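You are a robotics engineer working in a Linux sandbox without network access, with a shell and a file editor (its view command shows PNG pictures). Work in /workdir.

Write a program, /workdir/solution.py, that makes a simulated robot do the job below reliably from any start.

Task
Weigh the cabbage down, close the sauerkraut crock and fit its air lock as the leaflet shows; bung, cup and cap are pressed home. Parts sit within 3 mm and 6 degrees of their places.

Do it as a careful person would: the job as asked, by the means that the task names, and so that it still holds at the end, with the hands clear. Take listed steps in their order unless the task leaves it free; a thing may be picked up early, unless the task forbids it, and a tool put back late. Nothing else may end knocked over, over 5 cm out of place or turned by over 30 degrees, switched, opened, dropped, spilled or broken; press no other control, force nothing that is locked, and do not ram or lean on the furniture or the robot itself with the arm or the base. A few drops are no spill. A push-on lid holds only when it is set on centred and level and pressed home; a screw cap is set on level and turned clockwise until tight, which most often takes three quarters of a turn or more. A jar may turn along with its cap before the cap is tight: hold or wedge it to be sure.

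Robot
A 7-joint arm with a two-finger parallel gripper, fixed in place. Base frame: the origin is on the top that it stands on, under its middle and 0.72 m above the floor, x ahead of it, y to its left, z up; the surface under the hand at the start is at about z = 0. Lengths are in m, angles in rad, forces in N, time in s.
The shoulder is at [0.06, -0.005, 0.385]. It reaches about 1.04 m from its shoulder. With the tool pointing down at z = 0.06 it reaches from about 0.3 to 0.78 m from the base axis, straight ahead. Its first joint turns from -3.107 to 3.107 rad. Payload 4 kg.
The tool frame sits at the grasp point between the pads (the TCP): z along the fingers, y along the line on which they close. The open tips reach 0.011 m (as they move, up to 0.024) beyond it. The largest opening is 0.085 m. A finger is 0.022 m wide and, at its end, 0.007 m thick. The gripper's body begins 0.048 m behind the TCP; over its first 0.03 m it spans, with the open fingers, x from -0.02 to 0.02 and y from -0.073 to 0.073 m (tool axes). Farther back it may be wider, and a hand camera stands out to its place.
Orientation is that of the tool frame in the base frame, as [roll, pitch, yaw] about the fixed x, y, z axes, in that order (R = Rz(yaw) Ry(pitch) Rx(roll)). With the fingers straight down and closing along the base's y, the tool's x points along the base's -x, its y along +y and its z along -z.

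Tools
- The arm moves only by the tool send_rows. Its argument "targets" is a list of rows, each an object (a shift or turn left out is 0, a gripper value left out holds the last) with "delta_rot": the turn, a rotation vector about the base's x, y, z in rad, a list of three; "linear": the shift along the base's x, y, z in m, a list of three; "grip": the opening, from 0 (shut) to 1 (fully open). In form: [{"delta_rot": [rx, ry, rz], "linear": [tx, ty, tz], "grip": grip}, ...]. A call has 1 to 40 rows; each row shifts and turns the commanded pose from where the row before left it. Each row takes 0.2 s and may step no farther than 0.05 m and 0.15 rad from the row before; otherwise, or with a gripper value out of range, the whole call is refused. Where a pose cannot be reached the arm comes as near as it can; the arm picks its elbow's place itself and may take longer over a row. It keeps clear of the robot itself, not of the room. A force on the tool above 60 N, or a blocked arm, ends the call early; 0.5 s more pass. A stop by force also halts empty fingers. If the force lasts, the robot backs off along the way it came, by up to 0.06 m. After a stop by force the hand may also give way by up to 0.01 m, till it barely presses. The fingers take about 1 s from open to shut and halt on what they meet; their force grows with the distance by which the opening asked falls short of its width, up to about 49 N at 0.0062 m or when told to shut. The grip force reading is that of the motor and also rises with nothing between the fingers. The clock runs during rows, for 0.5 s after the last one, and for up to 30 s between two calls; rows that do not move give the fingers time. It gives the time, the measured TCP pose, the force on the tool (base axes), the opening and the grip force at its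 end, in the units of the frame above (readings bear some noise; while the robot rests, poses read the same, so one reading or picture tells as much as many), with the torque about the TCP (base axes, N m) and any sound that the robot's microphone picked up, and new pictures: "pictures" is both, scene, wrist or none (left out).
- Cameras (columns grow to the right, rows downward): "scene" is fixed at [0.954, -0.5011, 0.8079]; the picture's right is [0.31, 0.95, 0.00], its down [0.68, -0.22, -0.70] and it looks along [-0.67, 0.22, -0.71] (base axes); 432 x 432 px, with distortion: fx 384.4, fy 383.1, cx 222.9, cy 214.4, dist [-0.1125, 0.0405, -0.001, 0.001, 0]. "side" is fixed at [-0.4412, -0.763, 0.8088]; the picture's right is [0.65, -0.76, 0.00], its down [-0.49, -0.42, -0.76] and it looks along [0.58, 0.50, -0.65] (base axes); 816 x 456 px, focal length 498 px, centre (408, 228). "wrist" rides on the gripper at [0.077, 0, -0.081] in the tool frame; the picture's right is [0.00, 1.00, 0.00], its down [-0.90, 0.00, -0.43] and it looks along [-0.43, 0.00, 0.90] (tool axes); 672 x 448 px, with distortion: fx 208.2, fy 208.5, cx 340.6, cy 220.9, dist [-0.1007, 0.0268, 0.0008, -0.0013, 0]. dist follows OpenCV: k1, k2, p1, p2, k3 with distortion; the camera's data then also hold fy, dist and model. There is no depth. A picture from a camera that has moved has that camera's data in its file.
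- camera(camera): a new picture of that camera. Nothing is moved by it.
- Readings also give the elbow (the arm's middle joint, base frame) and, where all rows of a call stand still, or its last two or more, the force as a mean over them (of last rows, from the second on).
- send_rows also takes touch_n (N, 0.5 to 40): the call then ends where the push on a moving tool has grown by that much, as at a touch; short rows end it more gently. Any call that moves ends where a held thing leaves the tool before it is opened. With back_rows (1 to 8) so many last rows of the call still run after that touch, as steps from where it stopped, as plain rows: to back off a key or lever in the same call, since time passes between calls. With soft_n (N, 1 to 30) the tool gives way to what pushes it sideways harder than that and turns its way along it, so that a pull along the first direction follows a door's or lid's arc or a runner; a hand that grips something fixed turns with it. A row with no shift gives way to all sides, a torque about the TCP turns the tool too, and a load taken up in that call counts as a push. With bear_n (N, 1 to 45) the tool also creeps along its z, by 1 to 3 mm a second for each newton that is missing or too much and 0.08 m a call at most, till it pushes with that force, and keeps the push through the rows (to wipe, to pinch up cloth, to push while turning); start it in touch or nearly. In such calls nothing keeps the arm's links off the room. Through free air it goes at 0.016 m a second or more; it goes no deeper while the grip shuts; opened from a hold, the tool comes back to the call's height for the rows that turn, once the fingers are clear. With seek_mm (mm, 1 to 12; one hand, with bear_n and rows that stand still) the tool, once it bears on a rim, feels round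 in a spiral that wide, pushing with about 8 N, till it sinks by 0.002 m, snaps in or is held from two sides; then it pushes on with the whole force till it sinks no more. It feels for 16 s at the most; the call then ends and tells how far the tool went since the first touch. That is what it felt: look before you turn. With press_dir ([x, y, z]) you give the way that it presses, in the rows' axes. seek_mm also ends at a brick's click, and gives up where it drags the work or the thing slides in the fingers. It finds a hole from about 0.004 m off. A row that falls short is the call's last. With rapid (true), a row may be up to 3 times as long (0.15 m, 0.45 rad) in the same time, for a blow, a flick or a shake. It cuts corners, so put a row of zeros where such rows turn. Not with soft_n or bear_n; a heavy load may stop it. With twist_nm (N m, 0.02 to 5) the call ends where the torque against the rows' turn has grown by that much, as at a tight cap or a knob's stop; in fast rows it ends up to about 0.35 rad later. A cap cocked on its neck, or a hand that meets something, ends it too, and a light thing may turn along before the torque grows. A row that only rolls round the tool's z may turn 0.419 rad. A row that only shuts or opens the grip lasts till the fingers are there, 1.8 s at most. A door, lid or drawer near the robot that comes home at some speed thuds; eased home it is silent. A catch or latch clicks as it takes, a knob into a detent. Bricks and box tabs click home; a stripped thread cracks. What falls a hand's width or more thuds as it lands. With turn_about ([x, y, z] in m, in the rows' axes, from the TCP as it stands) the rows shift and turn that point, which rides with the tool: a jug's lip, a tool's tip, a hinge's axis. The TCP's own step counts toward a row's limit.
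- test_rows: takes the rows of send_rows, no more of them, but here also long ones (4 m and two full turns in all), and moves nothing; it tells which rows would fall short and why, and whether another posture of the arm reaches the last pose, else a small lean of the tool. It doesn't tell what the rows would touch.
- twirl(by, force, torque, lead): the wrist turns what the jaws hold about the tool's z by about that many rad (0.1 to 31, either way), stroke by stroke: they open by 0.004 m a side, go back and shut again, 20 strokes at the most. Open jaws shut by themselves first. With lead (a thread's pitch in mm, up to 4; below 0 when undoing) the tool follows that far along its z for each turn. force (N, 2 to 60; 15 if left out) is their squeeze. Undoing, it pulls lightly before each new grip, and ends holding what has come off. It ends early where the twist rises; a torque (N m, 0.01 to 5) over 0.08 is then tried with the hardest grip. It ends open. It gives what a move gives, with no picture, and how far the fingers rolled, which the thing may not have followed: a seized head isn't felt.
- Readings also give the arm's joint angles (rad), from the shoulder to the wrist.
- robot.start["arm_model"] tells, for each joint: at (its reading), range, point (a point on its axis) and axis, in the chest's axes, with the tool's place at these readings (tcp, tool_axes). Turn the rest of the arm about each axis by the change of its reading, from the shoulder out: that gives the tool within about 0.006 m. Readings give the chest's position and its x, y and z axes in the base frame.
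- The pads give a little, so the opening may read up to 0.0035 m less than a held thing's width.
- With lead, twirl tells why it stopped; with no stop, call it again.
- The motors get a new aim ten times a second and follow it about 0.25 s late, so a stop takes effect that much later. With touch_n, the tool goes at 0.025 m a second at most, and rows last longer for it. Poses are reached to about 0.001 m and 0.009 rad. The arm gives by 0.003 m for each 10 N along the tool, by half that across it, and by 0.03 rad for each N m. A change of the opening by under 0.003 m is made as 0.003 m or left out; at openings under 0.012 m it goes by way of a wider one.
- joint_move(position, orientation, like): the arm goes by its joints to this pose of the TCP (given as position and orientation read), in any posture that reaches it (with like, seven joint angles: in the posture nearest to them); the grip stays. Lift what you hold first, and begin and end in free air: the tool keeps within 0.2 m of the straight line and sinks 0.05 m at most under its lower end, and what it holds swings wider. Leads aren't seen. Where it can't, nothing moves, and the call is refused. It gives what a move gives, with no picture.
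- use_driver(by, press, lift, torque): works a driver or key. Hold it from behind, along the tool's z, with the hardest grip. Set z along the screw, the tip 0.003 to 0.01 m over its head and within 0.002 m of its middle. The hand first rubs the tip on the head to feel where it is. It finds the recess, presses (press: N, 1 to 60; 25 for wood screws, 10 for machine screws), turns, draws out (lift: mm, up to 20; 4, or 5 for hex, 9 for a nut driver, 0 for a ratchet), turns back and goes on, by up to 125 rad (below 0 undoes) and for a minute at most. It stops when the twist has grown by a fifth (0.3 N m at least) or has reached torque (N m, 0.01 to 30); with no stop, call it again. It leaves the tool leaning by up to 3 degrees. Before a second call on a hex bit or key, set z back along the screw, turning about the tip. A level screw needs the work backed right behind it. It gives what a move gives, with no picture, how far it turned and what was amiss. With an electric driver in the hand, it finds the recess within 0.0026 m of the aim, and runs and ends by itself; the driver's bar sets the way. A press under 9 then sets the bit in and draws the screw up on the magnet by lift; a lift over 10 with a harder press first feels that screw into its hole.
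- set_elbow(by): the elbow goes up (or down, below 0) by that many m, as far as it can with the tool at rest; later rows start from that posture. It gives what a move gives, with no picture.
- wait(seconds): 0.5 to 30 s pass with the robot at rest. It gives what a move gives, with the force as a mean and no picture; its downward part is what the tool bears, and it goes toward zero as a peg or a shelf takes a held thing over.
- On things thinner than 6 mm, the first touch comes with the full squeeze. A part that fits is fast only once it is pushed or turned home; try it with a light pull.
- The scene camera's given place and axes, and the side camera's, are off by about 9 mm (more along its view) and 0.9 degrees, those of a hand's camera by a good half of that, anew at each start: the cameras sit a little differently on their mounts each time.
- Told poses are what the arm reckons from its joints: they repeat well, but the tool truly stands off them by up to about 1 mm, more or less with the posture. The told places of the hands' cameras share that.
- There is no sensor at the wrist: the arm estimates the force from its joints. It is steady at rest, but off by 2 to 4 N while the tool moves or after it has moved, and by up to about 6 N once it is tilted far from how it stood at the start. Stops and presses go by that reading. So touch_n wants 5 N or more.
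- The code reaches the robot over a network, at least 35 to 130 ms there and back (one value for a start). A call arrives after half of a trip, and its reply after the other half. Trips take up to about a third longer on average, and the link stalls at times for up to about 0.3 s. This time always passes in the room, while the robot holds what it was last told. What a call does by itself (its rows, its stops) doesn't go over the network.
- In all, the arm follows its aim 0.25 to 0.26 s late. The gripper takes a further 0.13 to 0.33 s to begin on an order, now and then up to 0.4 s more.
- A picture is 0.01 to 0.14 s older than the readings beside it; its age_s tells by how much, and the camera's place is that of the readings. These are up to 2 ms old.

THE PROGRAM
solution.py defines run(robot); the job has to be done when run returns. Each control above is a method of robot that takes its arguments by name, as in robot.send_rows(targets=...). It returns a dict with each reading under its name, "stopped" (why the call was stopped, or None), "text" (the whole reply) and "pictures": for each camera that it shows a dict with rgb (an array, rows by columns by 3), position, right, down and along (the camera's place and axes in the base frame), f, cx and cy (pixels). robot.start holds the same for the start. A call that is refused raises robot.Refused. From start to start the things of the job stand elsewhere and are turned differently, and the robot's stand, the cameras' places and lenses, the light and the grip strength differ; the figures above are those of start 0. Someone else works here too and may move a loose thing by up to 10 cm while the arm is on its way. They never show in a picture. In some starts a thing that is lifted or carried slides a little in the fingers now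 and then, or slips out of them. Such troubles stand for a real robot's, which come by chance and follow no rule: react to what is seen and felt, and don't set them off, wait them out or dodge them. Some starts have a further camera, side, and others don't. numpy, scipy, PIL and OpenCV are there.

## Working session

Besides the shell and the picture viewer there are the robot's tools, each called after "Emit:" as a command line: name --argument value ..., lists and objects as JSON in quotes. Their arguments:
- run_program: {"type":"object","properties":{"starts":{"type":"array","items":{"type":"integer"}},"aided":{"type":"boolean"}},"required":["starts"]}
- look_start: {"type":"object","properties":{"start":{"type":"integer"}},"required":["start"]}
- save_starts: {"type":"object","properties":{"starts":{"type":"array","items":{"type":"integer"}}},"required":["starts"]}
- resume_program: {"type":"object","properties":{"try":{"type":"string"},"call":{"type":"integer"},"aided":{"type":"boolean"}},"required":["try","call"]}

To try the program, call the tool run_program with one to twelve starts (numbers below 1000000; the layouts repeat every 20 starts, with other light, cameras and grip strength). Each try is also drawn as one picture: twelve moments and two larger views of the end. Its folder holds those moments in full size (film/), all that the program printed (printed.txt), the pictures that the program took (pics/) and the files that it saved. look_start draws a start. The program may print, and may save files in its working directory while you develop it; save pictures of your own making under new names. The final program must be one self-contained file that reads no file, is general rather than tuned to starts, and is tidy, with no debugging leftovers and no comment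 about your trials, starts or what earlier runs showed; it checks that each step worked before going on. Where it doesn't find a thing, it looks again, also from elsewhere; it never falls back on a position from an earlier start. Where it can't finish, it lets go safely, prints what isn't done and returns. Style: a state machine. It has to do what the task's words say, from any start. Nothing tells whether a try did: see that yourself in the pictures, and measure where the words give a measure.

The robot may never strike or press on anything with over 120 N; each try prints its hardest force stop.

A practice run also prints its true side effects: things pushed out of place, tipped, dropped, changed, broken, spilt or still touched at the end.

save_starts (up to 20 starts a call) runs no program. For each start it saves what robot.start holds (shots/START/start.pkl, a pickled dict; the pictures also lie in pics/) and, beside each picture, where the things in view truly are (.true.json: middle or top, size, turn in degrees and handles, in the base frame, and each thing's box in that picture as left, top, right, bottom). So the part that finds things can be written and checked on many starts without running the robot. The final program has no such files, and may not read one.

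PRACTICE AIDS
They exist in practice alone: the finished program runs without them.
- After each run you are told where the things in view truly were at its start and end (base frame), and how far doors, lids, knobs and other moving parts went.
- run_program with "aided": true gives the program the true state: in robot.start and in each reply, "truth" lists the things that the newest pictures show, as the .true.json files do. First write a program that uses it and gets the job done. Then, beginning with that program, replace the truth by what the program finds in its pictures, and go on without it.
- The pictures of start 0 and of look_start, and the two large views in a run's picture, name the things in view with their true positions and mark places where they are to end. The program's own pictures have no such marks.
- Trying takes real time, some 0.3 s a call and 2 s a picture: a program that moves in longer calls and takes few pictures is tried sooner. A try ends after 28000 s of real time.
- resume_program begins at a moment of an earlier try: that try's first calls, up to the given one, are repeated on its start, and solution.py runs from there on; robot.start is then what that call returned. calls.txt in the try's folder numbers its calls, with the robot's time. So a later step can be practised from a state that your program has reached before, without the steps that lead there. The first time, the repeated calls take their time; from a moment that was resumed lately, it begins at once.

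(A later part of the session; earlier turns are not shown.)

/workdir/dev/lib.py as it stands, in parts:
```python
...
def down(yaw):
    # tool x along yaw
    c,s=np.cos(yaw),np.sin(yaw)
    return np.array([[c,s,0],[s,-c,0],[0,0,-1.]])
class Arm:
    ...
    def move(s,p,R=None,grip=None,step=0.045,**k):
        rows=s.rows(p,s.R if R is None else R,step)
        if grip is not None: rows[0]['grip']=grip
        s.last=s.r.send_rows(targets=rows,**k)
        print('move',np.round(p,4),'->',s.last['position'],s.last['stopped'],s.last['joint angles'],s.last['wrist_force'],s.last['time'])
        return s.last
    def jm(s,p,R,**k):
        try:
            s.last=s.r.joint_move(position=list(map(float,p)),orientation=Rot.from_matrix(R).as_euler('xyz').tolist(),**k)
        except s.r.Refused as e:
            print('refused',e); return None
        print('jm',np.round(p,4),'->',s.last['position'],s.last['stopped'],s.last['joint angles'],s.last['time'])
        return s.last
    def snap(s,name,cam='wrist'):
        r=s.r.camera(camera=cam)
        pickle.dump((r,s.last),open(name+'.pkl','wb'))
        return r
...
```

Emit:
run_program --starts '[0]' --aided true

```text
start 0: the program ran to its end; ended at 34 s after 38 calls; force stops 0; side effects: none; picture: runs/002_start0/film.png
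truly, at the start (base frame, m): sauerkraut crock middle [0.142, -0.225, 0.09], turned 1.0 degrees; pressing disc middle [-0.043, -0.282, 0.035], turned 1.0 degrees; half weight middle [0.105, -0.375, 0.031], turned -39.0 degrees; half weight middle [-0.08, -0.449, 0.031], turned 139.0 degrees; rubber gasket middle [0.367, -0.213, 0.017], turned 17.0 degrees; crock lid middle [-0.205, -0.274, 0.036], turned 1.0 degrees; air lock bell middle [0.202, -0.361, 0.03], turned -166.0 degrees; rubber bung middle [0.569, -0.357, 0.025], turned -125.0 degrees; air lock cup middle [0.644, -0.23, 0.018], turned -152.0 degrees; air lock cap middle [0.367, -0.422, 0.022], turned -177.0 degrees; crock leaflet middle [0.479, 0.031, 0.133], turned -3.0 degrees
truly, at the end (base frame, m): sauerkraut crock middle [0.142, -0.225, 0.09], turned 1.0 degrees; pressing disc middle [-0.043, -0.282, 0.035], turned 1.0 degrees; half weight middle [0.105, -0.375, 0.031], turned -39.0 degrees; half weight middle [-0.08, -0.449, 0.031], turned 139.0 degrees; rubber gasket middle [0.367, -0.213, 0.017], turned 17.0 degrees; crock lid middle [-0.205, -0.274, 0.036], turned 1.0 degrees; air lock bell middle [0.202, -0.361, 0.03], turned -166.0 degrees; rubber bung middle [0.569, -0.357, 0.025], turned -125.0 degrees; air lock cup middle [0.644, -0.23, 0.018], turned -152.0 degrees; air lock cap middle [0.367, -0.422, 0.022], turned -177.0 degrees; crock board middle [0.142, -0.3, 0.017], turned 1.0 degrees; crock leaflet middle [0.479, 0.031, 0.133], turned -3.0 degrees
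truly, parts that move: radio tuning knob turns from 0 (shut) to 270 (open) degrees: 0 at the start, 0 to 0 on the way, 0 at the end; radio volume knob turns from 0 (shut) to 270 (open) degrees: 0 at the start, 0 to 0 on the way, 0 at the end
3, 2.786] [1.4, -1.8, -3.7] 15.4
move [ 0.644 -0.23   0.07 ] -> [0.5689, -0.1059, 0.2172] None [-0.59, 1.395, -0.616, 0.485, -0.044, 2.049, 2.855] [1.1, -1.3, -3.0] 16.1
move [ 0.644 -0.23   0.12 ] -> [0.572, -0.1117, 0.2141] None [-0.572, 1.386, -0.562, 0.466, -0.054, 2.049, 2.932] [-0.3, -1.1, -3.4] 16.9
move [ 0.569 -0.357  0.12 ] -> [0.5689, -0.144, 0.2002] None [-0.604, 1.417, -0.846, 0.433, 0.321, 2.053, 3.061] [1.6, -0.9, -2.9] 18.2
move [ 0.569 -0.357  0.05 ] -> [0.5678, -0.157, 0.1901] None [-0.642, 1.463, -1.166, 0.461, 0.649, 2.053, 3.063] [-0.6, -1.2, -2.4] 19.3
move [ 0.569 -0.357  0.12 ] -> [0.5667, -0.1665, 0.1862] None [-0.672, 1.487, -1.361, 0.508, 0.848, 2.051, 3.061] [-1.1, -2.2, -0.9] 20.3
move [ 0.48 -0.28  0.12] -> [0.5512, -0.1844, 0.1751] None [-0.763, 1.552, -1.682, 0.735, 1.185, 2.051, 3.065] [1.1, -0.4, -1.6] 21.4
move [ 0.48 -0.28  0.05] -> [0.544, -0.1897, 0.1663] None [-0.796, 1.587, -1.763, 0.829, 1.276, 2.051, 3.06] [1.4, 0.2, -2.1] 22.1
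move [ 0.48 -0.28  0.12] -> [0.5382, -0.1944, 0.1626] None [-0.827, 1.607, -1.815, 0.922, 1.339, 2.046, 3.056] [-0.3, 0.5, -1.3] 22.9
move [ 0.367 -0.213  0.12 ] -> [0.4411, -0.2051, 0.1395] None [-1.087, 1.74, -1.943, 1.621, 1.508, 2.049, 3.063] [0.4, -1.2, -1.5] 24.3
move [ 0.367 -0.213  0.05 ] -> [0.4345, -0.2045, 0.1324] None [-1.103, 1.759, -1.944, 1.672, 1.534, 2.049, 3.058] [1.2, -0.7, -1.3] 25.1
move [ 0.367 -0.213  0.12 ] -> [0.4293, -0.2043, 0.1317] None [-1.115, 1.761, -1.941, 1.7, 1.532, 2.046, 3.063] [1.3, -1.7, -1.7] 25.9
move [ 0.367 -0.422  0.12 ] -> [0.4289, -0.2062, 0.1318] None [-1.119, 1.761, -1.941, 1.698, 1.532, 2.047, 3.068] [1.6, -1.3, -1.1] 26.7
move [ 0.367 -0.422  0.05 ] -> [0.4263, -0.2087, 0.1317] None [-1.127, 1.759, -1.939, 1.71, 1.536, 2.046, 3.061] [0.6, -0.4, -0.9] 27.4
move [ 0.367 -0.422  0.12 ] -> [0.4258, -0.2093, 0.1314] None [-1.129, 1.761, -1.939, 1.709, 1.536, 2.046, 3.065] [0.3, -0.4, -1.1] 28.2
move [ 0.36 -0.42  0.3 ] -> [0.3894, -0.3208, 0.2224] None [-1.349, 1.562, -2.002, 1.62, 1.468, 2.053, 3.056] [-0.1, 0.4, 1.3] 29.6
move [ 0.142 -0.225  0.3  ] -> [0.1426, -0.2251, 0.2997] None [-1.988, 1.251, -2.183, 2.194, 0.871, 1.876, 2.953] [-0.7, -0.9, -0.8] 31.6
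move [ 0.2   -0.225  0.21 ] -> [0.2005, -0.2237, 0.2094] None [-1.789, 1.388, -1.922, 2.269, 1.126, 1.749, 2.815] [-0.6, 0.3, -1.5] 32.9
move [ 0.142 -0.225  0.21 ] -> [0.1408, -0.2247, 0.2107] None [-1.972, 1.41, -1.998, 2.353, 1.082, 1.787, 2.902] [0.4, 0.2, -1.6] 34.0
every row is in reach
```

```bash
cd /workdir; ls runs/002_start0 runs/002_start0/pics; head -c 7000 runs/002_start0/printed.txt | grep -v "^\[{'name"; head -5 runs/002_start0/calls.txt | cut -c1-300
```

```text
runs/002_start0:
bung.pkl
calls.txt
cap.pkl
crock0.pkl
crock1.pkl
crock2.pkl
cup.pkl
film
film.png
gasket.pkl
leaf0.pkl
leaf1.pkl
leaf2.pkl
leaf3.pkl
pics
printed.txt
solution.py
stand.pkl

runs/002_start0/pics:
000_scene.json
000_scene.png
000_side.json
000_side.png
000_wrist.json
000_wrist.png
004_wrist.json
004_wrist.png
006_wrist.json
006_wrist.png
008_wrist.json
008_wrist.png
010_wrist.json
010_wrist.png
015_wrist.json
015_wrist.png
019_wrist.json
019_wrist.png
024_wrist.json
024_wrist.png
028_wrist.json
028_wrist.png
033_wrist.json
033_wrist.png
038_wrist.json
038_wrist.png
040_wrist.json
040_wrist.png
042_wrist.json
042_wrist.png
/workdir/runs/002_start0 ['.link', 'solution.py', 'printed.txt', 'pics'] ['Refused', '__class__', '__copy__', '__deepcopy__', '__delattr__', '__dict__', '__dir__', '__doc__', '__eq__', '__firstlineno__', '__format__', '__ge__', '__getattr__', '__getattribute__', '__getstate__', '__gt__', '__hash__', '__init__', '__init_subclass__', '__le__', '__lt__', '__module__', '__ne__', '__new__', '__reduce__', '__reduce_ex__', '__repr__', '__setattr__', '__sizeof__', '__static_attributes__', '__str__', '__subclasshook__', '__weakref__', '_answer', '_n', 'start']
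move [ 0.45 -0.25  0.35] -> [0.4492, -0.2495, 0.349] None [-0.401, 0.414, 0.253, 1.531, -0.108, 1.211, -0.894] [-0.7, -0.1, 0.4] 3.0
time: 3.0
position: [0.4492, -0.2495, 0.349]
orientation: [-3.14, 0.0, -1.566]
wrist_force: [-0.7, -0.1, 0.4]
torque: [0.13, -0.08, 0.23]
finger_gap: 0.0851
finger_force: 0.1
joint angles: [-0.401, 0.414, 0.253, 1.531, -0.108, 1.211, -0.894]
elbow: [0.2149, -0.0721, 0.7701]
joints allow a turn about the tool's z of: [2.967, -5.061]
chest position: [-0.0001, 0.0001, 0.3848]
chest axes: [[1.0, 0.0, 0.0], [0.0, 1.0, 0.0], [0.0, 0.0, 1.0]] dict_keys(['stopped', 'text', 'time', 'position', 'orientation', 'wrist_force', 'torque', 'finger_gap', 'finger_force', 'joint angles', 'elbow', "joints allow a turn about the tool's z of", 'chest position', 'chest axes', 'truth', 'pictures'])
move [ 0.479  -0.1274  0.1993] -> [0.4795, -0.1275, 0.2002] None [-1.206, 1.431, -0.986, 1.234, -0.003, 1.497, 2.065] [0.3, -1.2, -0.2] 8.2
move [ 0.349  -0.0407  0.1766] -> [0.3489, -0.041, 0.1761] None [-1.424, 1.307, -0.944, 1.874, 0.084, 1.051, 2.107] [1.0, -1.9, -2.5] 9.7
move [ 0.479  -0.0407  0.1766] -> [0.4792, -0.0399, 0.1769] None [-1.159, 1.37, -0.984, 1.524, 0.023, 1.157, 2.019] [-0.8, 0.5, -2.4] 11.1
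move [ 0.609  -0.0407  0.1766] -> [0.6089, -0.0408, 0.1767] None [-0.878, 1.463, -0.99, 1.019, -0.012, 1.381, 1.948] [-0.4, -1.3, -1.8] 12.3
taken dict_keys(['stopped', 'text', 'taken', 'truth', 'pictures'])
move [ 0.45 -0.25  0.35] -> [0.5649, -0.0986, 0.224] None [-0.625, 1.426, -0.773, 0.496, 0.031, 2.059, 2.726] [-0.1, -2.5, -3.3] 14.6
move [ 0.644 -0.23   0.12 ] -> [0.566, -0.101, 0.2216] None [-0.611, 1.408, -0.682, 0.497, -0.024, 2.053, 2.786] [1.4, -1.8, -3.7] 15.4
move [ 0.644 -0.23   0.07 ] -> [0.5689, -0.1059, 0.2172] None [-0.59, 1.395, -0.616, 0.485, -0.044, 2.049, 2.855] [1.1, -1.3, -3.0] 16.1
move [ 0.644 -0.23   0.12 ] -> [0.572, -0.1117, 0.2141] None [-0.572, 1.386, -0.562, 0.466, -0.054, 2.049, 2.932] [-0.3, -1.1, -3.4] 16.9
move [ 0.569 -0.357  0.12 ] -> [0.5689, -0.144, 0.2002] None [-0.604, 1.417, -0.846, 0.433, 0.321, 2.053, 3.061] [1.6, -0.9, -2.9] 18.2
move [ 0.569 -0.357  0.05 ] -> [0.5678, -0.157, 0.1901] None [-0.642, 1.463, -1.166, 0.461, 0.649, 2.053, 3.063] [-0.6, -1.2, -2.4] 19.3
move [ 0.569 -0.357  0.12 ] -> [0.5667, -0.1665, 0.1862] None [-0.672, 1.487, -1.361, 0.508, 0.848, 2.051, 3.061] [-1.1, -2.2, -0.9] 20.3
move [ 0.48 -0.28  0.12] -> [0.5512, -0.1844, 0.1751] None [-0.763, 1.552, -1.682, 0.735, 1.185, 2.051, 3.065] [1.1, -0.4, -1.6] 21.4
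move [ 0.48 -0.28  0.05] -> [0.544, -0.1897, 0.1663] None [-0.796, 1.587, -1.763, 0.829, 1.276, 2.051, 3.06] [1.4, 0.2, -2.1] 22.1
move [ 0.48 -0.28  0.12] -> [0.5382, -0.1944, 0.1626] None [-0.827, 1.607, -1.815, 0.922, 1.339, 2.046, 3.056] [-0.3, 0.5, -1.3] 22.9
move [ 0.367 -0.213  0.12 ] -> [0.4411, -0.2051, 0.1395] None [-1.087, 1.74, -1.943, 1.621, 1.508, 2.049, 3.063] [0.4, -1.2, -1.5] 24.3
move [ 0.367 -0.213  0.05 ] -> [0.4345, -0.2045, 0.1324] None [-1.103, 1.759, -1.944, 1.672, 1.534, 2.049, 3.058] [1.2, -0.7, -1.3] 25.1
move [ 0.367 -0.213  0.12 ] -> [0.4293, -0.2043, 0.1317] None [-1.115, 1.761, -1.941, 1.7, 1.532, 2.046, 3.063] [1.3, -1.7, -1.7] 25.9
move [ 0.367 -0.422  0.12 ] -> [0.4289, -0.2062, 0.1318] None [-1.119, 1.761, -1.941, 1.698, 1.532, 2.047, 3.068] [1.6, -1.3, -1.1] 26.7
move [ 0.367 -0.422  0.05 ] -> [0.4263, -0.2087, 0.1317] None [-1.127, 1.759, -1.939, 1.71, 1.536, 2.046, 3.061] [0.6, -0.4, -0.9] 27.4
move [ 0.367 -0.422  0.12 ] -> [0.4258, -0.2093, 0.1314] None [-1.129, 1.761, -1.939, 1.709, 1.536, 2.046, 3.065] [0.3, -0.4, -1.1] 28.2
move [ 0.36 -0.42  0.3 ] -> [0.3894, -0.3208, 0.2224] None [-1.349, 1.562, -2.002, 1.62, 1.468, 2.053, 3.056] [-0.1, 0.4, 1.3] 29.6
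move [ 0.142 -0.225  0.3  ] -> [0.1426, -0.2251, 0.2997] None [-1.988, 1.251, -2.183, 2.194, 0.871, 1.876, 2.953] [-0.7, -0.9, -0.8] 31.6
move [ 0.2   -0.225  0.21 ] -> [0.2005, -0.2237, 0.2094] None [-1.789, 1.388, -1.922, 2.269, 1.126, 1.749, 2.815] [-0.6, 0.3, -1.5] 32.9
move [ 0.142 -0.225  0.21 ] -> [0.1408, -0.2247, 0.2107] None [-1.972, 1.41, -1.998, 2.353, 1.082, 1.787, 2.902] [0.4, 0.2, -1.6] 34.0
every row is in reach
1 3.0 s send_rows
2 8.2 s send_rows
3 8.2 s camera
4 9.7 s send_rows
5 9.7 s camera
```

```bash
cd /workdir; python3 - <<'E'
import cv2,numpy as np
L=[cv2.imread(f'runs/002_start0/pics/{n:03d}_wrist.png')[20:360,110:570] for n in (4,6,8,10)]
L=[cv2.resize(i,None,fx=2,fy=2,interpolation=cv2.INTER_CUBIC) for i in L]
cv2.imwrite('v/a.png',np.vstack([np.hstack(L[:2]),np.hstack(L[2:])]))
E
```

```text
(no output)
```

View /workdir/v/a.png

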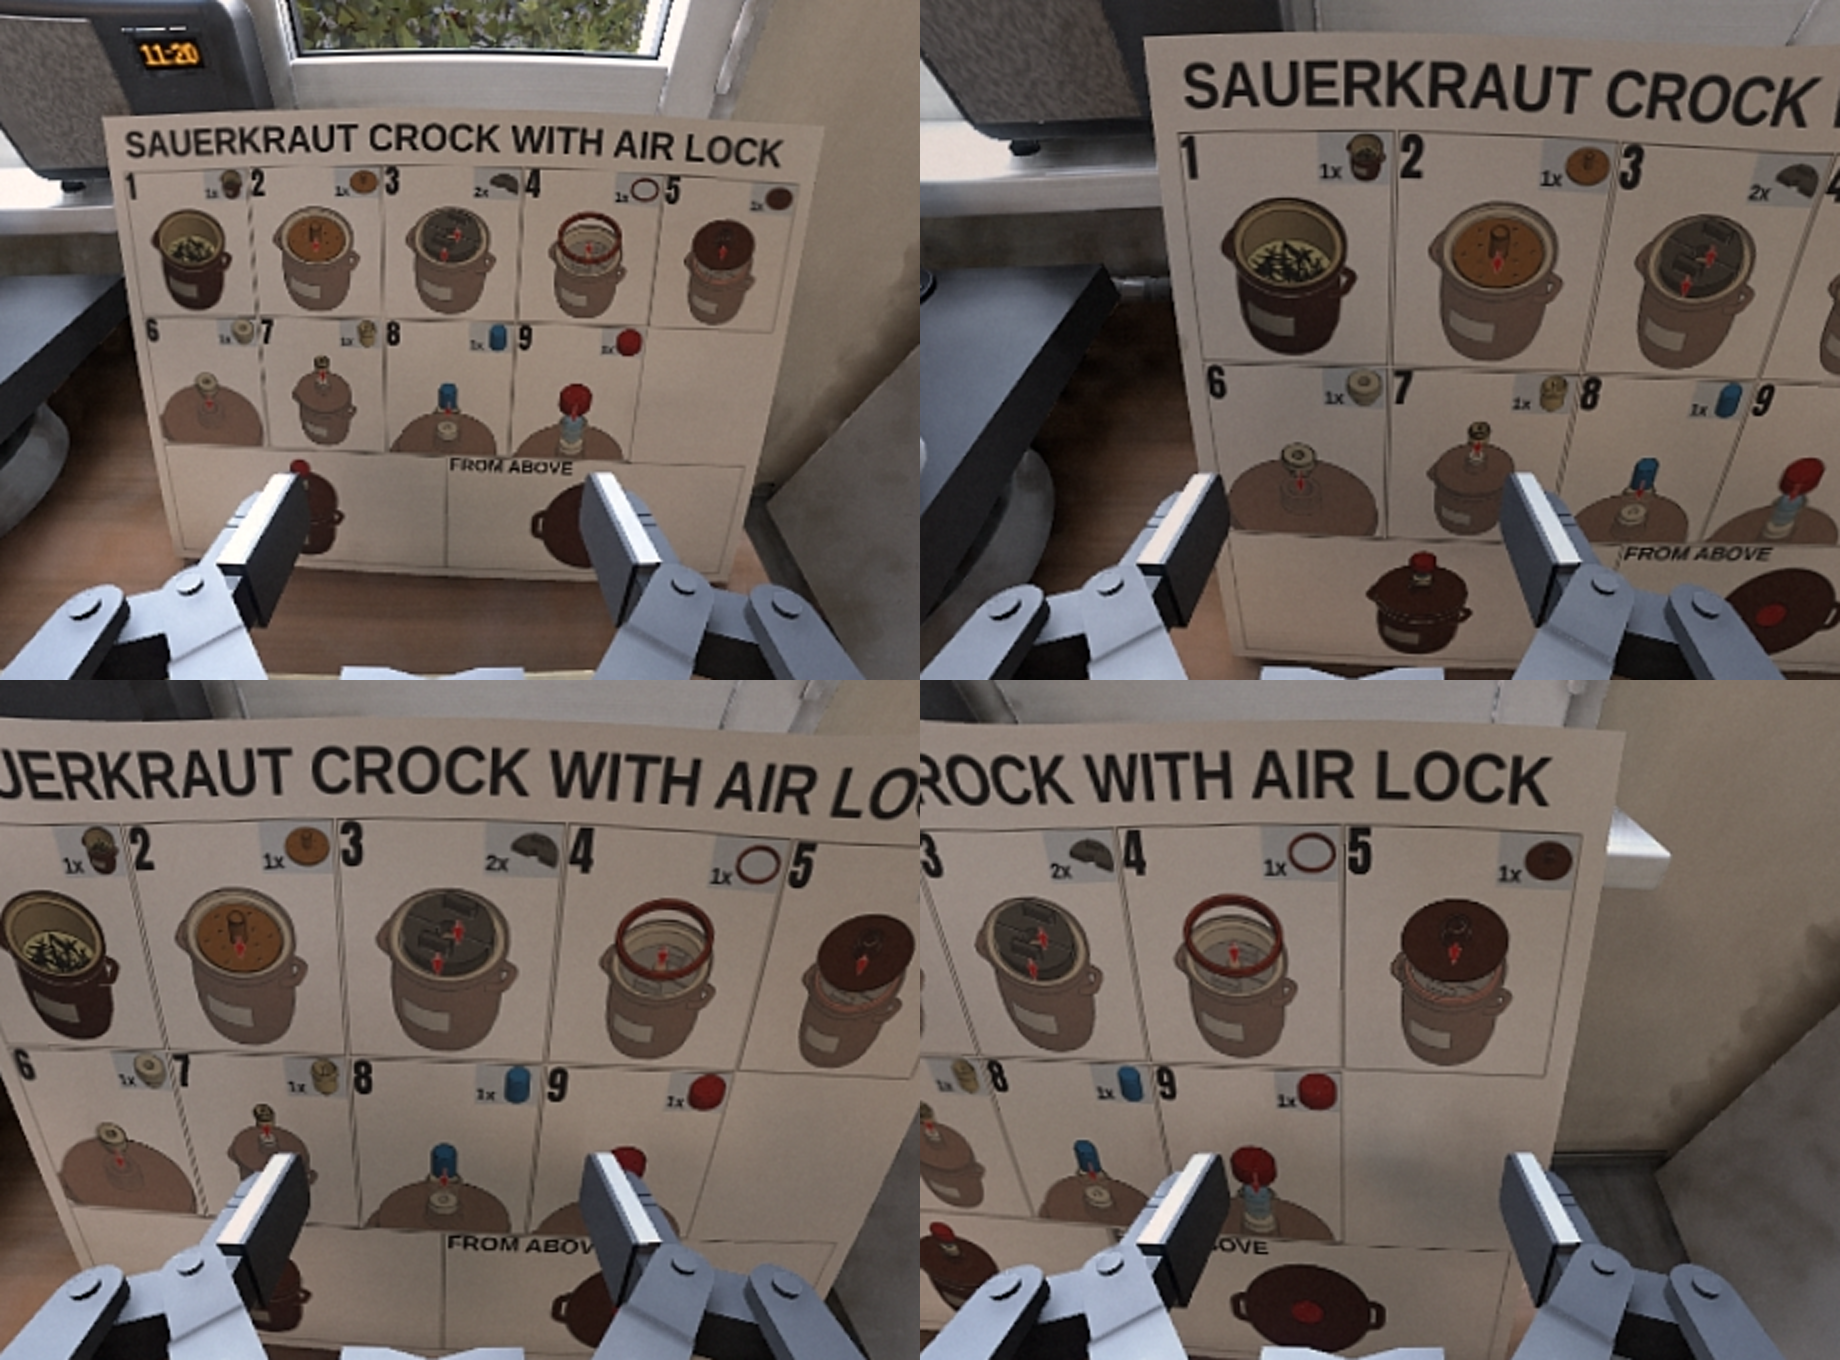

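```bash
cd /workdir; cat >> dev/lib.py <<'E'
class Kin:
    def __init__(s,st):
        m=st['arm_model']; C=np.array(st['chest axes']).T; o=np.array(st['chest position'])
        s.q0=np.array(m['at']); s.lim=np.array(m['range'])
        s.pt=np.array(m['point'])@C.T+o; s.ax=np.array(m['axis'])@C.T; s.ax/=np.linalg.norm(s.ax,axis=1)[:,None]
        s.tcp=C@m['tcp']+o; s.R0=Rot.from_euler('xyz',st['orientation']).as_matrix()
    def fk(s,q):
        R=np.eye(3);t=np.zeros(3);P=[];A=[]
        for Q,p,a in zip(Rot.from_rotvec(s.ax*(q-s.q0)[:,None]).as_matrix(),s.pt,s.ax):
            P.append(R@p+t);A.append(R@a); t=t+R@(p-Q@p);R=R@Q
        return R@s.tcp+t,R@s.R0,np.array(P),np.array(A)
    def ik(s,p,R,q3=0.):
        w=p-0.31*R[:,2]; az=np.arctan2(w[1],w[0]-0.06); best=None
        for q5 in (0,-1.3,1.3):
          for q7 in (0,-2,2):
            q=np.array([az,0.5,q3,1.6,q5,1.0,q7])
            for i in range(40):
                x,Q,P,A=s.fk(q); e=np.r_[p-x,0.3*Rot.from_matrix(R@Q.T).as_rotvec()]
                if np.linalg.norm(e)<1e-4: break
                J=np.vstack([np.cross(A,x-P).T,0.3*A.T]); J[:,2]=0
                d=J.T@np.linalg.solve(J@J.T+1e-4*np.eye(6),e); q=np.clip(q+d*min(1,0.5/abs(d).max()),*s.lim.T)
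            else: continue
            return q
def go(A,K,p,R):
    q=K.ik(np.array(p),R)
    if q is None: print('no ik',p); return None
    return A.jm(p,R,like=q.tolist())
E
cat > dev/e2.py <<'E'
def run(robot):
    A=Arm(robot);K=Kin(robot.start)
    go(A,K,[0.45,-0.25,0.3],down(-0.6))
    for name,xy,z in [('cup',(0.644,-0.23),0.04),('bung',(0.569,-0.357),0.04),('stand',(0.48,-0.28),0.05),('gasket',(0.367,-0.213),0.05),('cap',(0.367,-0.422),0.04)]:
        R=down(-0.6)
        A.move([*xy,0.12],R);A.snap(name+'_h');A.move([*xy,z+0.02],R); A.snap(name); A.move([*xy,0.12],R)
    for name,xyz,az in [('cup',(0.644,-0.23,0.02),-1.08),('cup2',(0.644,-0.23,0.02),0.5),('bung',(0.569,-0.357,0.025),-0.6),('cap',(0.367,-0.422,0.022),-1.0),('bell',(0.202,-0.361,0.03),-0.3)]:
        u=np.array([np.cos(az),np.sin(az),0]); 
        R=Rot.from_rotvec(np.cross([0,0,1],u)*0.5).as_matrix()@down(az)
        p=np.array(xyz)+u*0.012+[0,0,0.025]
        A.move(A.p*[1,1,0]+[0,0,0.2])
        if go(A,K,p+[0,0,0.15],R): A.move(p,R); A.snap(name+'_s')
    A.move(A.p*[1,1,0]+[0,0,0.3])
    go(A,K,[0.142,-0.225,0.3],down(-np.pi/2));A.snap('crock0')
    A.move([0.142,-0.225,0.2]);A.snap('crock1')
    A.move([0.142,-0.3,0.2]);A.snap('crock2')
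    A.move([0.142,-0.225,0.2],grip=0)
    print(robot.test_rows(targets=[dict(linear=[0,0,-0.01])]*14)['text'])
    A.move([0.142,-0.225,0.3],grip=1)
    for name,xy,z in [('w1',(0.105,-0.385),0.08),('w2',(-0.08,-0.449),0.07),('disc',(-0.043,-0.282),0.075),('lid',(-0.205,-0.274),0.08)]:
        R=down(-2.0)
        A.move([*xy,0.22],R);A.move([*xy,z],R); A.snap(name); A.move([*xy,0.22],R)
E
cat dev/lib.py dev/e2.py > solution.py; sed -i "s/print('move'.*/print('move',np.round(1000*(p-s.p),1),s.last['stopped'],s.last['joint angles'][2:4],s.last['time'],file=open('log.txt','a'))/" solution.py dev/lib.py
```

```text
(no output)
```

Emit:
run_program --starts '[0]' --aided true

```text
start 0: the program ran to its end; ended at 76 s after 63 calls; force stops 0; side effects: none; picture: runs/003_start0/film.png
truly, at the start (base frame, m): sauerkraut crock middle [0.142, -0.225, 0.09], turned 1.0 degrees; pressing disc middle [-0.043, -0.282, 0.035], turned 1.0 degrees; half weight middle [0.105, -0.375, 0.031], turned -39.0 degrees; half weight middle [-0.08, -0.449, 0.031], turned 139.0 degrees; rubber gasket middle [0.367, -0.213, 0.017], turned 17.0 degrees; crock lid middle [-0.205, -0.274, 0.036], turned 1.0 degrees; air lock bell middle [0.202, -0.361, 0.03], turned -166.0 degrees; rubber bung middle [0.569, -0.357, 0.025], turned -125.0 degrees; air lock cup middle [0.644, -0.23, 0.018], turned -152.0 degrees; air lock cap middle [0.367, -0.422, 0.022], turned -177.0 degrees; crock leaflet middle [0.479, 0.031, 0.133], turned -3.0 degrees
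truly, at the end (base frame, m): sauerkraut crock middle [0.142, -0.225, 0.09], turned 1.0 degrees; pressing disc middle [-0.043, -0.282, 0.035], turned 1.0 degrees; half weight middle [0.105, -0.375, 0.031], turned -39.0 degrees; half weight middle [-0.08, -0.449, 0.031], turned 139.0 degrees; rubber gasket middle [0.367, -0.213, 0.017], turned 17.0 degrees; crock lid middle [-0.205, -0.274, 0.036], turned 1.0 degrees; air lock bell middle [0.202, -0.361, 0.03], turned -166.0 degrees; rubber bung middle [0.569, -0.357, 0.025], turned -125.0 degrees; air lock cup middle [0.644, -0.23, 0.018], turned -152.0 degrees; air lock cap middle [0.367, -0.422, 0.022], turned -177.0 degrees; microwave timer dial middle [-0.537, -0.159, 0.227], turned to 0.0 degrees (shut 0.0, open 300.0); microwave power dial middle [-0.537, -0.159, 0.324], turned to 180.0 degrees (shut 0.0, open 180.0); crock board middle [0.142, -0.3, 0.017], turned 1.0 degrees
truly, parts that move: microwave timer dial turns from 0 (shut) to 300 (open) degrees: 0 at the start, 0 to 0 on the way, 0 at the end; microwave power dial turns from 0 (shut) to 180 (open) degrees: 180 at the start, 180 to 180 on the way, 180 at the end
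jm [ 0.45 -0.25  0.3 ] -> [0.4498, -0.2499, 0.2999] None [-0.576, 0.463, -0.003, 1.613, 0.0, 1.066, -0.03] 8.3
no ik [ 0.64965594 -0.24058349  0.195     ]
no ik [ 0.65453099 -0.22424689  0.195     ]
no ik [ 0.57890403 -0.36377571  0.2       ]
jm [ 0.3735 -0.4321  0.197 ] -> [0.374, -0.4318, 0.1968] None [-0.944, 1.134, 0.04, 0.738, -0.051, 1.768, -0.028] 35.8
jm [ 0.2135 -0.3645  0.205 ] -> [0.2131, -0.3648, 0.2045] None [-0.948, 0.73, 0.003, 1.621, 0.307, 1.213, 0.482] 41.7
jm [ 0.142 -0.225  0.3  ] -> [0.1421, -0.2248, 0.2999] None [-1.122, -0.021, 0.099, 2.265, 0.005, 0.894, -0.351] 49.7
every row is in reach
```

```bash
cd /workdir; cat > dev/show.py <<'E'
import cv2,numpy as np,pickle
def grid(L,cols,out='v/a.png'):
    L=list(L)
    while len(L)%cols: L.append(np.zeros_like(L[0]))
    cv2.imwrite('/workdir/'+out,np.vstack([np.hstack(L[i:i+cols]) for i in range(0,len(L),cols)]))
def load(run,n):
    r,l=pickle.load(open(f'/workdir/runs/{run}/{n}.pkl','rb')); return r['pictures']['wrist'],l,r.get('truth')
def crop(rgb,cx,cy,w,h,z,label=''):
    M=np.array([[z,0,-(cx-w/2)*z],[0,z,-(cy-h/2)*z]],float)
    im=cv2.warpAffine(np.ascontiguousarray(rgb[...,::-1]),M,(int(w*z),int(h*z)),flags=cv2.INTER_CUBIC)
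    return cv2.putText(im,label,(4,16),0,0.55,(0,255,255),1)
E
cd dev; python3 - <<'E'
from show import *
grid([crop(load('003_start0',n)[0]['rgb'],340,260,130,130,4,n) for n in 'cup bung stand cap cap_s bell_s'.split()],3)
grid([crop(load('003_start0',n)[0]['rgb'],340,240,360,330,1.4,n) for n in 'gasket crock1 crock2 w2 disc lid'.split()],3,'v/b.png')
E
tail -22 ../runs/003_start0/log.txt
```

```text
move [ 0.1 -0.1  0.5] None [-0.072, 1.525] 31.8
move [-0.2  0.1 -0.7] None [-0.072, 1.525] 32.6
move [-0.5  1.   0. ] None [0.012, 0.745] 37.2
move [ 0.9 -0.6 -0.1] None [0.017, 0.737] 38.7
move [-0.3  0.2 -1.1] None [0.042, 1.642] 43.8
move [-0.1 -0.6  1.2] None [0.03, 1.525] 46.4
move [ 0.4 -0.3  0.3] None [0.019, 2.449] 51.0
move [-0.5 -0.2 -0.3] None [0.035, 2.241] 52.8
move [ 0.3  0.  -0.2] None [0.042, 2.449] 54.3
move [ 0.  -0.3 -0.6] None [0.063, 2.262] 55.8
move [0.3 1.2 0.4] None [0.171, 1.97] 57.3
move [-0.8 -0.5  0.1] None [0.084, 2.075] 58.8
move [-0.2 -0.2 -0.2] None [0.164, 1.981] 60.5
move [-0.7  0.6 -0.2] None [0.168, 1.698] 62.9
move [0.3 0.1 0.4] None [0.12, 1.782] 64.2
move [ 1.  -0.4  0.3] None [0.178, 1.707] 66.4
move [-0.9 -0.3 -0.6] None [0.216, 2.255] 67.8
move [ 0.6  0.6 -0.3] None [0.023, 2.342] 69.9
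move [ 0.3  0.2 -0.3] None [0.195, 2.25] 71.4
move [-0.1 -0.3  0.4] None [0.22, 2.002] 72.8
move [-0.6  0.4 -0.2] None [0.112, 2.091] 74.1
move [-0.2  0.2 -0.3] None [0.25, 2.009] 76.3
```

View /workdir/v/a.png

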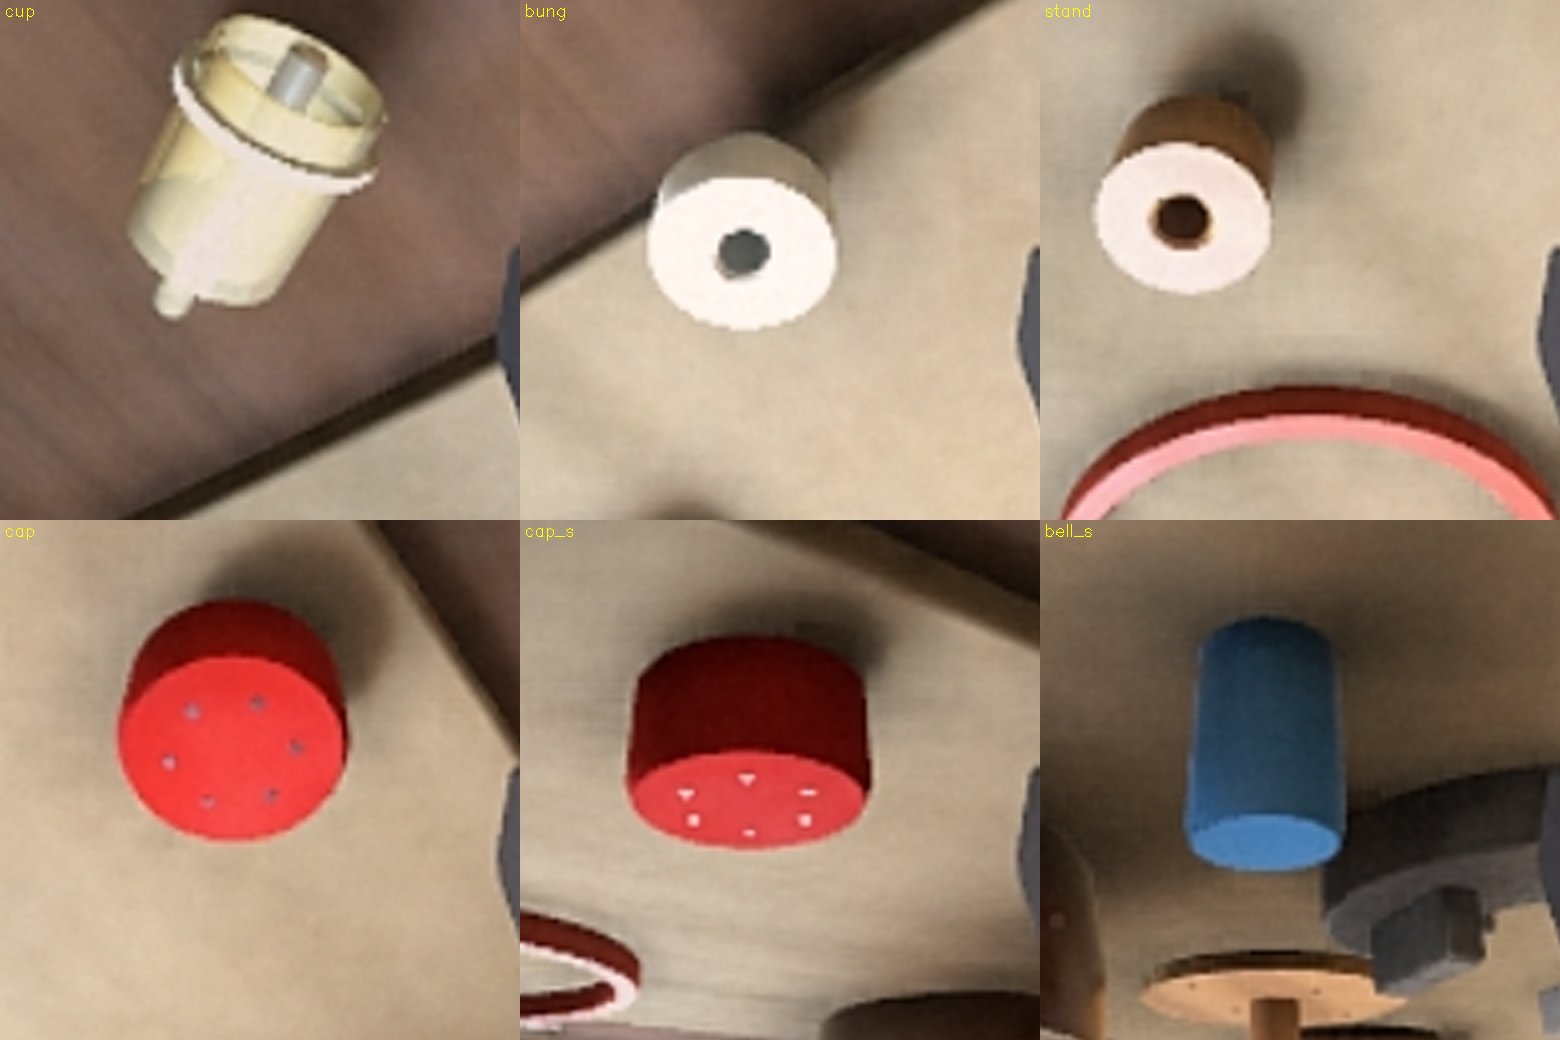

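View /workdir/v/b.png

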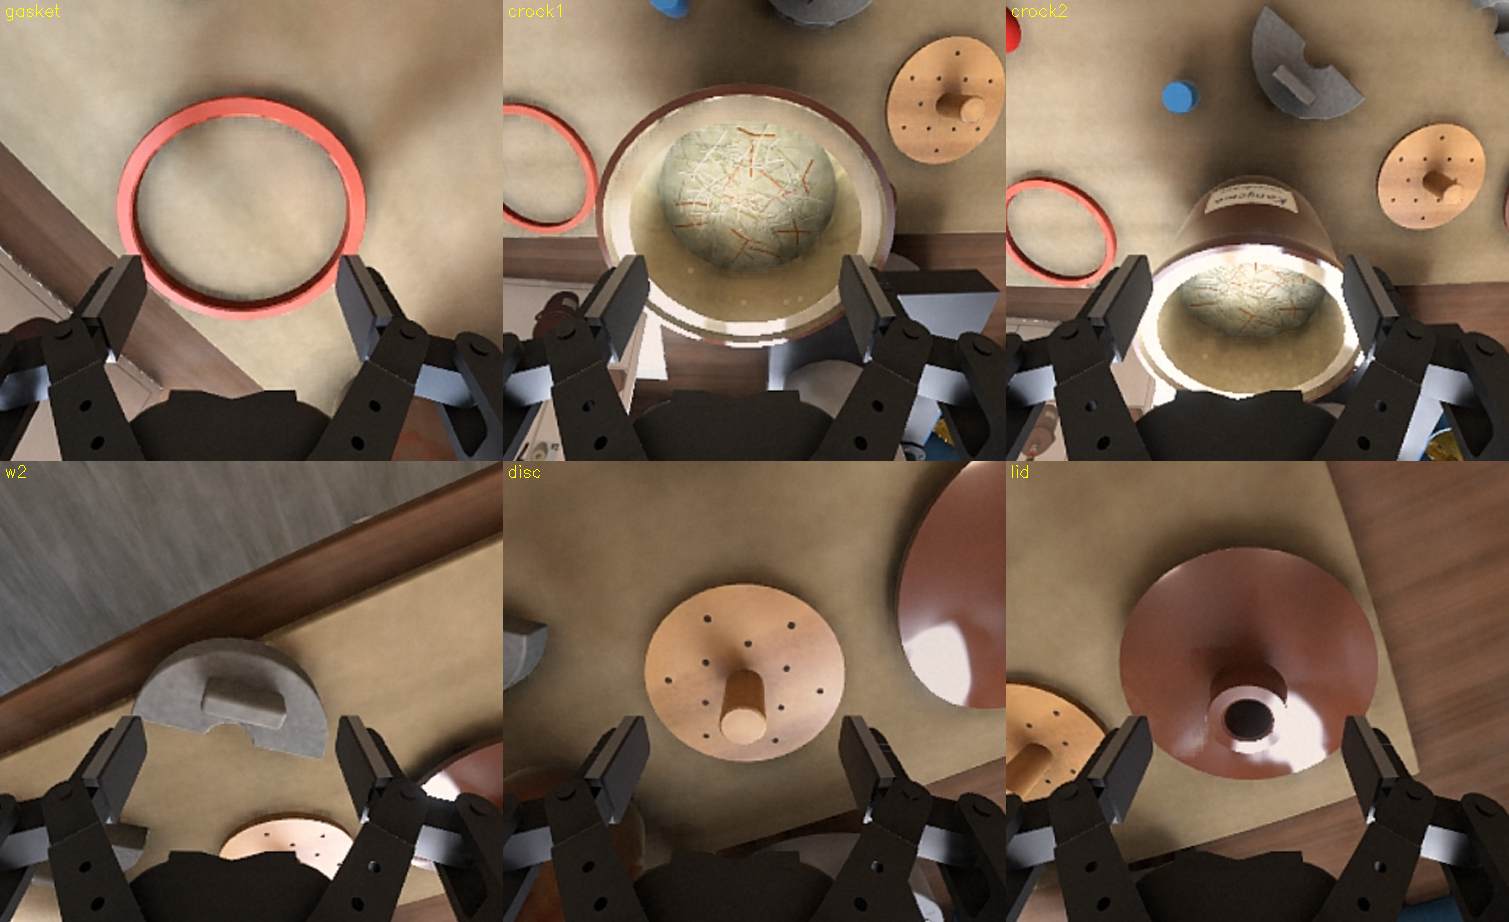

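```bash
cd /workdir; sed -i "s/print('jm'.*/pass/" dev/lib.py; cat > dev/e3.py <<'E'
def run(robot):
    A=Arm(robot);K=Kin(robot.start); T={}
    def snap(n):
        A.last=robot.send_rows(targets=[{}])
        r=A.snap(n)
        for t in r['truth']: T[t['name']+(str(t['centre'][0]) if 'weight' in t['name'] else '')]=t
    go(A,K,[0.55,-0.31,0.34],down(-np.pi/2))
    for i,x in enumerate((0.55,0.33,0.1,-0.13)):
        A.move([x,-0.31,0.34],down(-np.pi/2)); snap(f'survey{i}')
    c=np.array(T['sauerkraut crock']['centre'][:2])
    az=np.arctan2(c[1],c[0]-0.06)
    for i,d in enumerate((-2.3,-0.77,0.77,2.3)):
        A.move([*c,0.24],down(az+d)); snap(f'crock{i}')
    A.move([*c,0.24],down(az))
    for k in sorted(T,key=lambda k:T[k]['centre'][0]):
        n=k.split()[-1]
        if not any(n.startswith(w) for w in ('disc','weight','gasket','lid','bung','cup','bell','cap')): continue
        xy=np.array(T[k]['centre'][:2]); az=np.arctan2(xy[1],xy[0]-0.06); v=xy-c; near=np.linalg.norm(v)<0.21
        if near: az=np.arctan2(v[1],v[0]); az-=2*np.pi*(az>1.5)
        u=np.array([np.cos(az),np.sin(az)]); w=np.array([-u[1],u[0]])
        A.move([*xy,0.21],down(az))
        for i,(o,z) in enumerate(((w*0.05,0.11),(-w*0.05,0.11),(0*w,0.075))):
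            A.move([*(xy+o),z],down(az)); snap(f'{n}_{i}')
        if not near:
            A.move([*xy,0.075],down(az-2.0)); snap(f'{n}_3')
        A.move([*xy,0.21],down(az))
    p0=A.p
    for d in (0,0,0.0003,0.0003,0.0003,0.001,-0.0005,-0.0005,0):
        A.last=robot.send_rows(targets=[dict(linear=[d,0,0])]); print(d,np.round(1000*(A.p-p0),1),A.last['orientation'],A.last['time'],file=open('log.txt','a'))
    for g in (0.6,0.4,0.2,0):
        A.last=robot.send_rows(targets=[dict(grip=g)]); snap(f'grip{g}'); print(g,A.last['finger_gap'],A.last['finger_force'],file=open('log.txt','a'))
E
cat dev/lib.py dev/e3.py > solution.py
```

```text
(no output)
```

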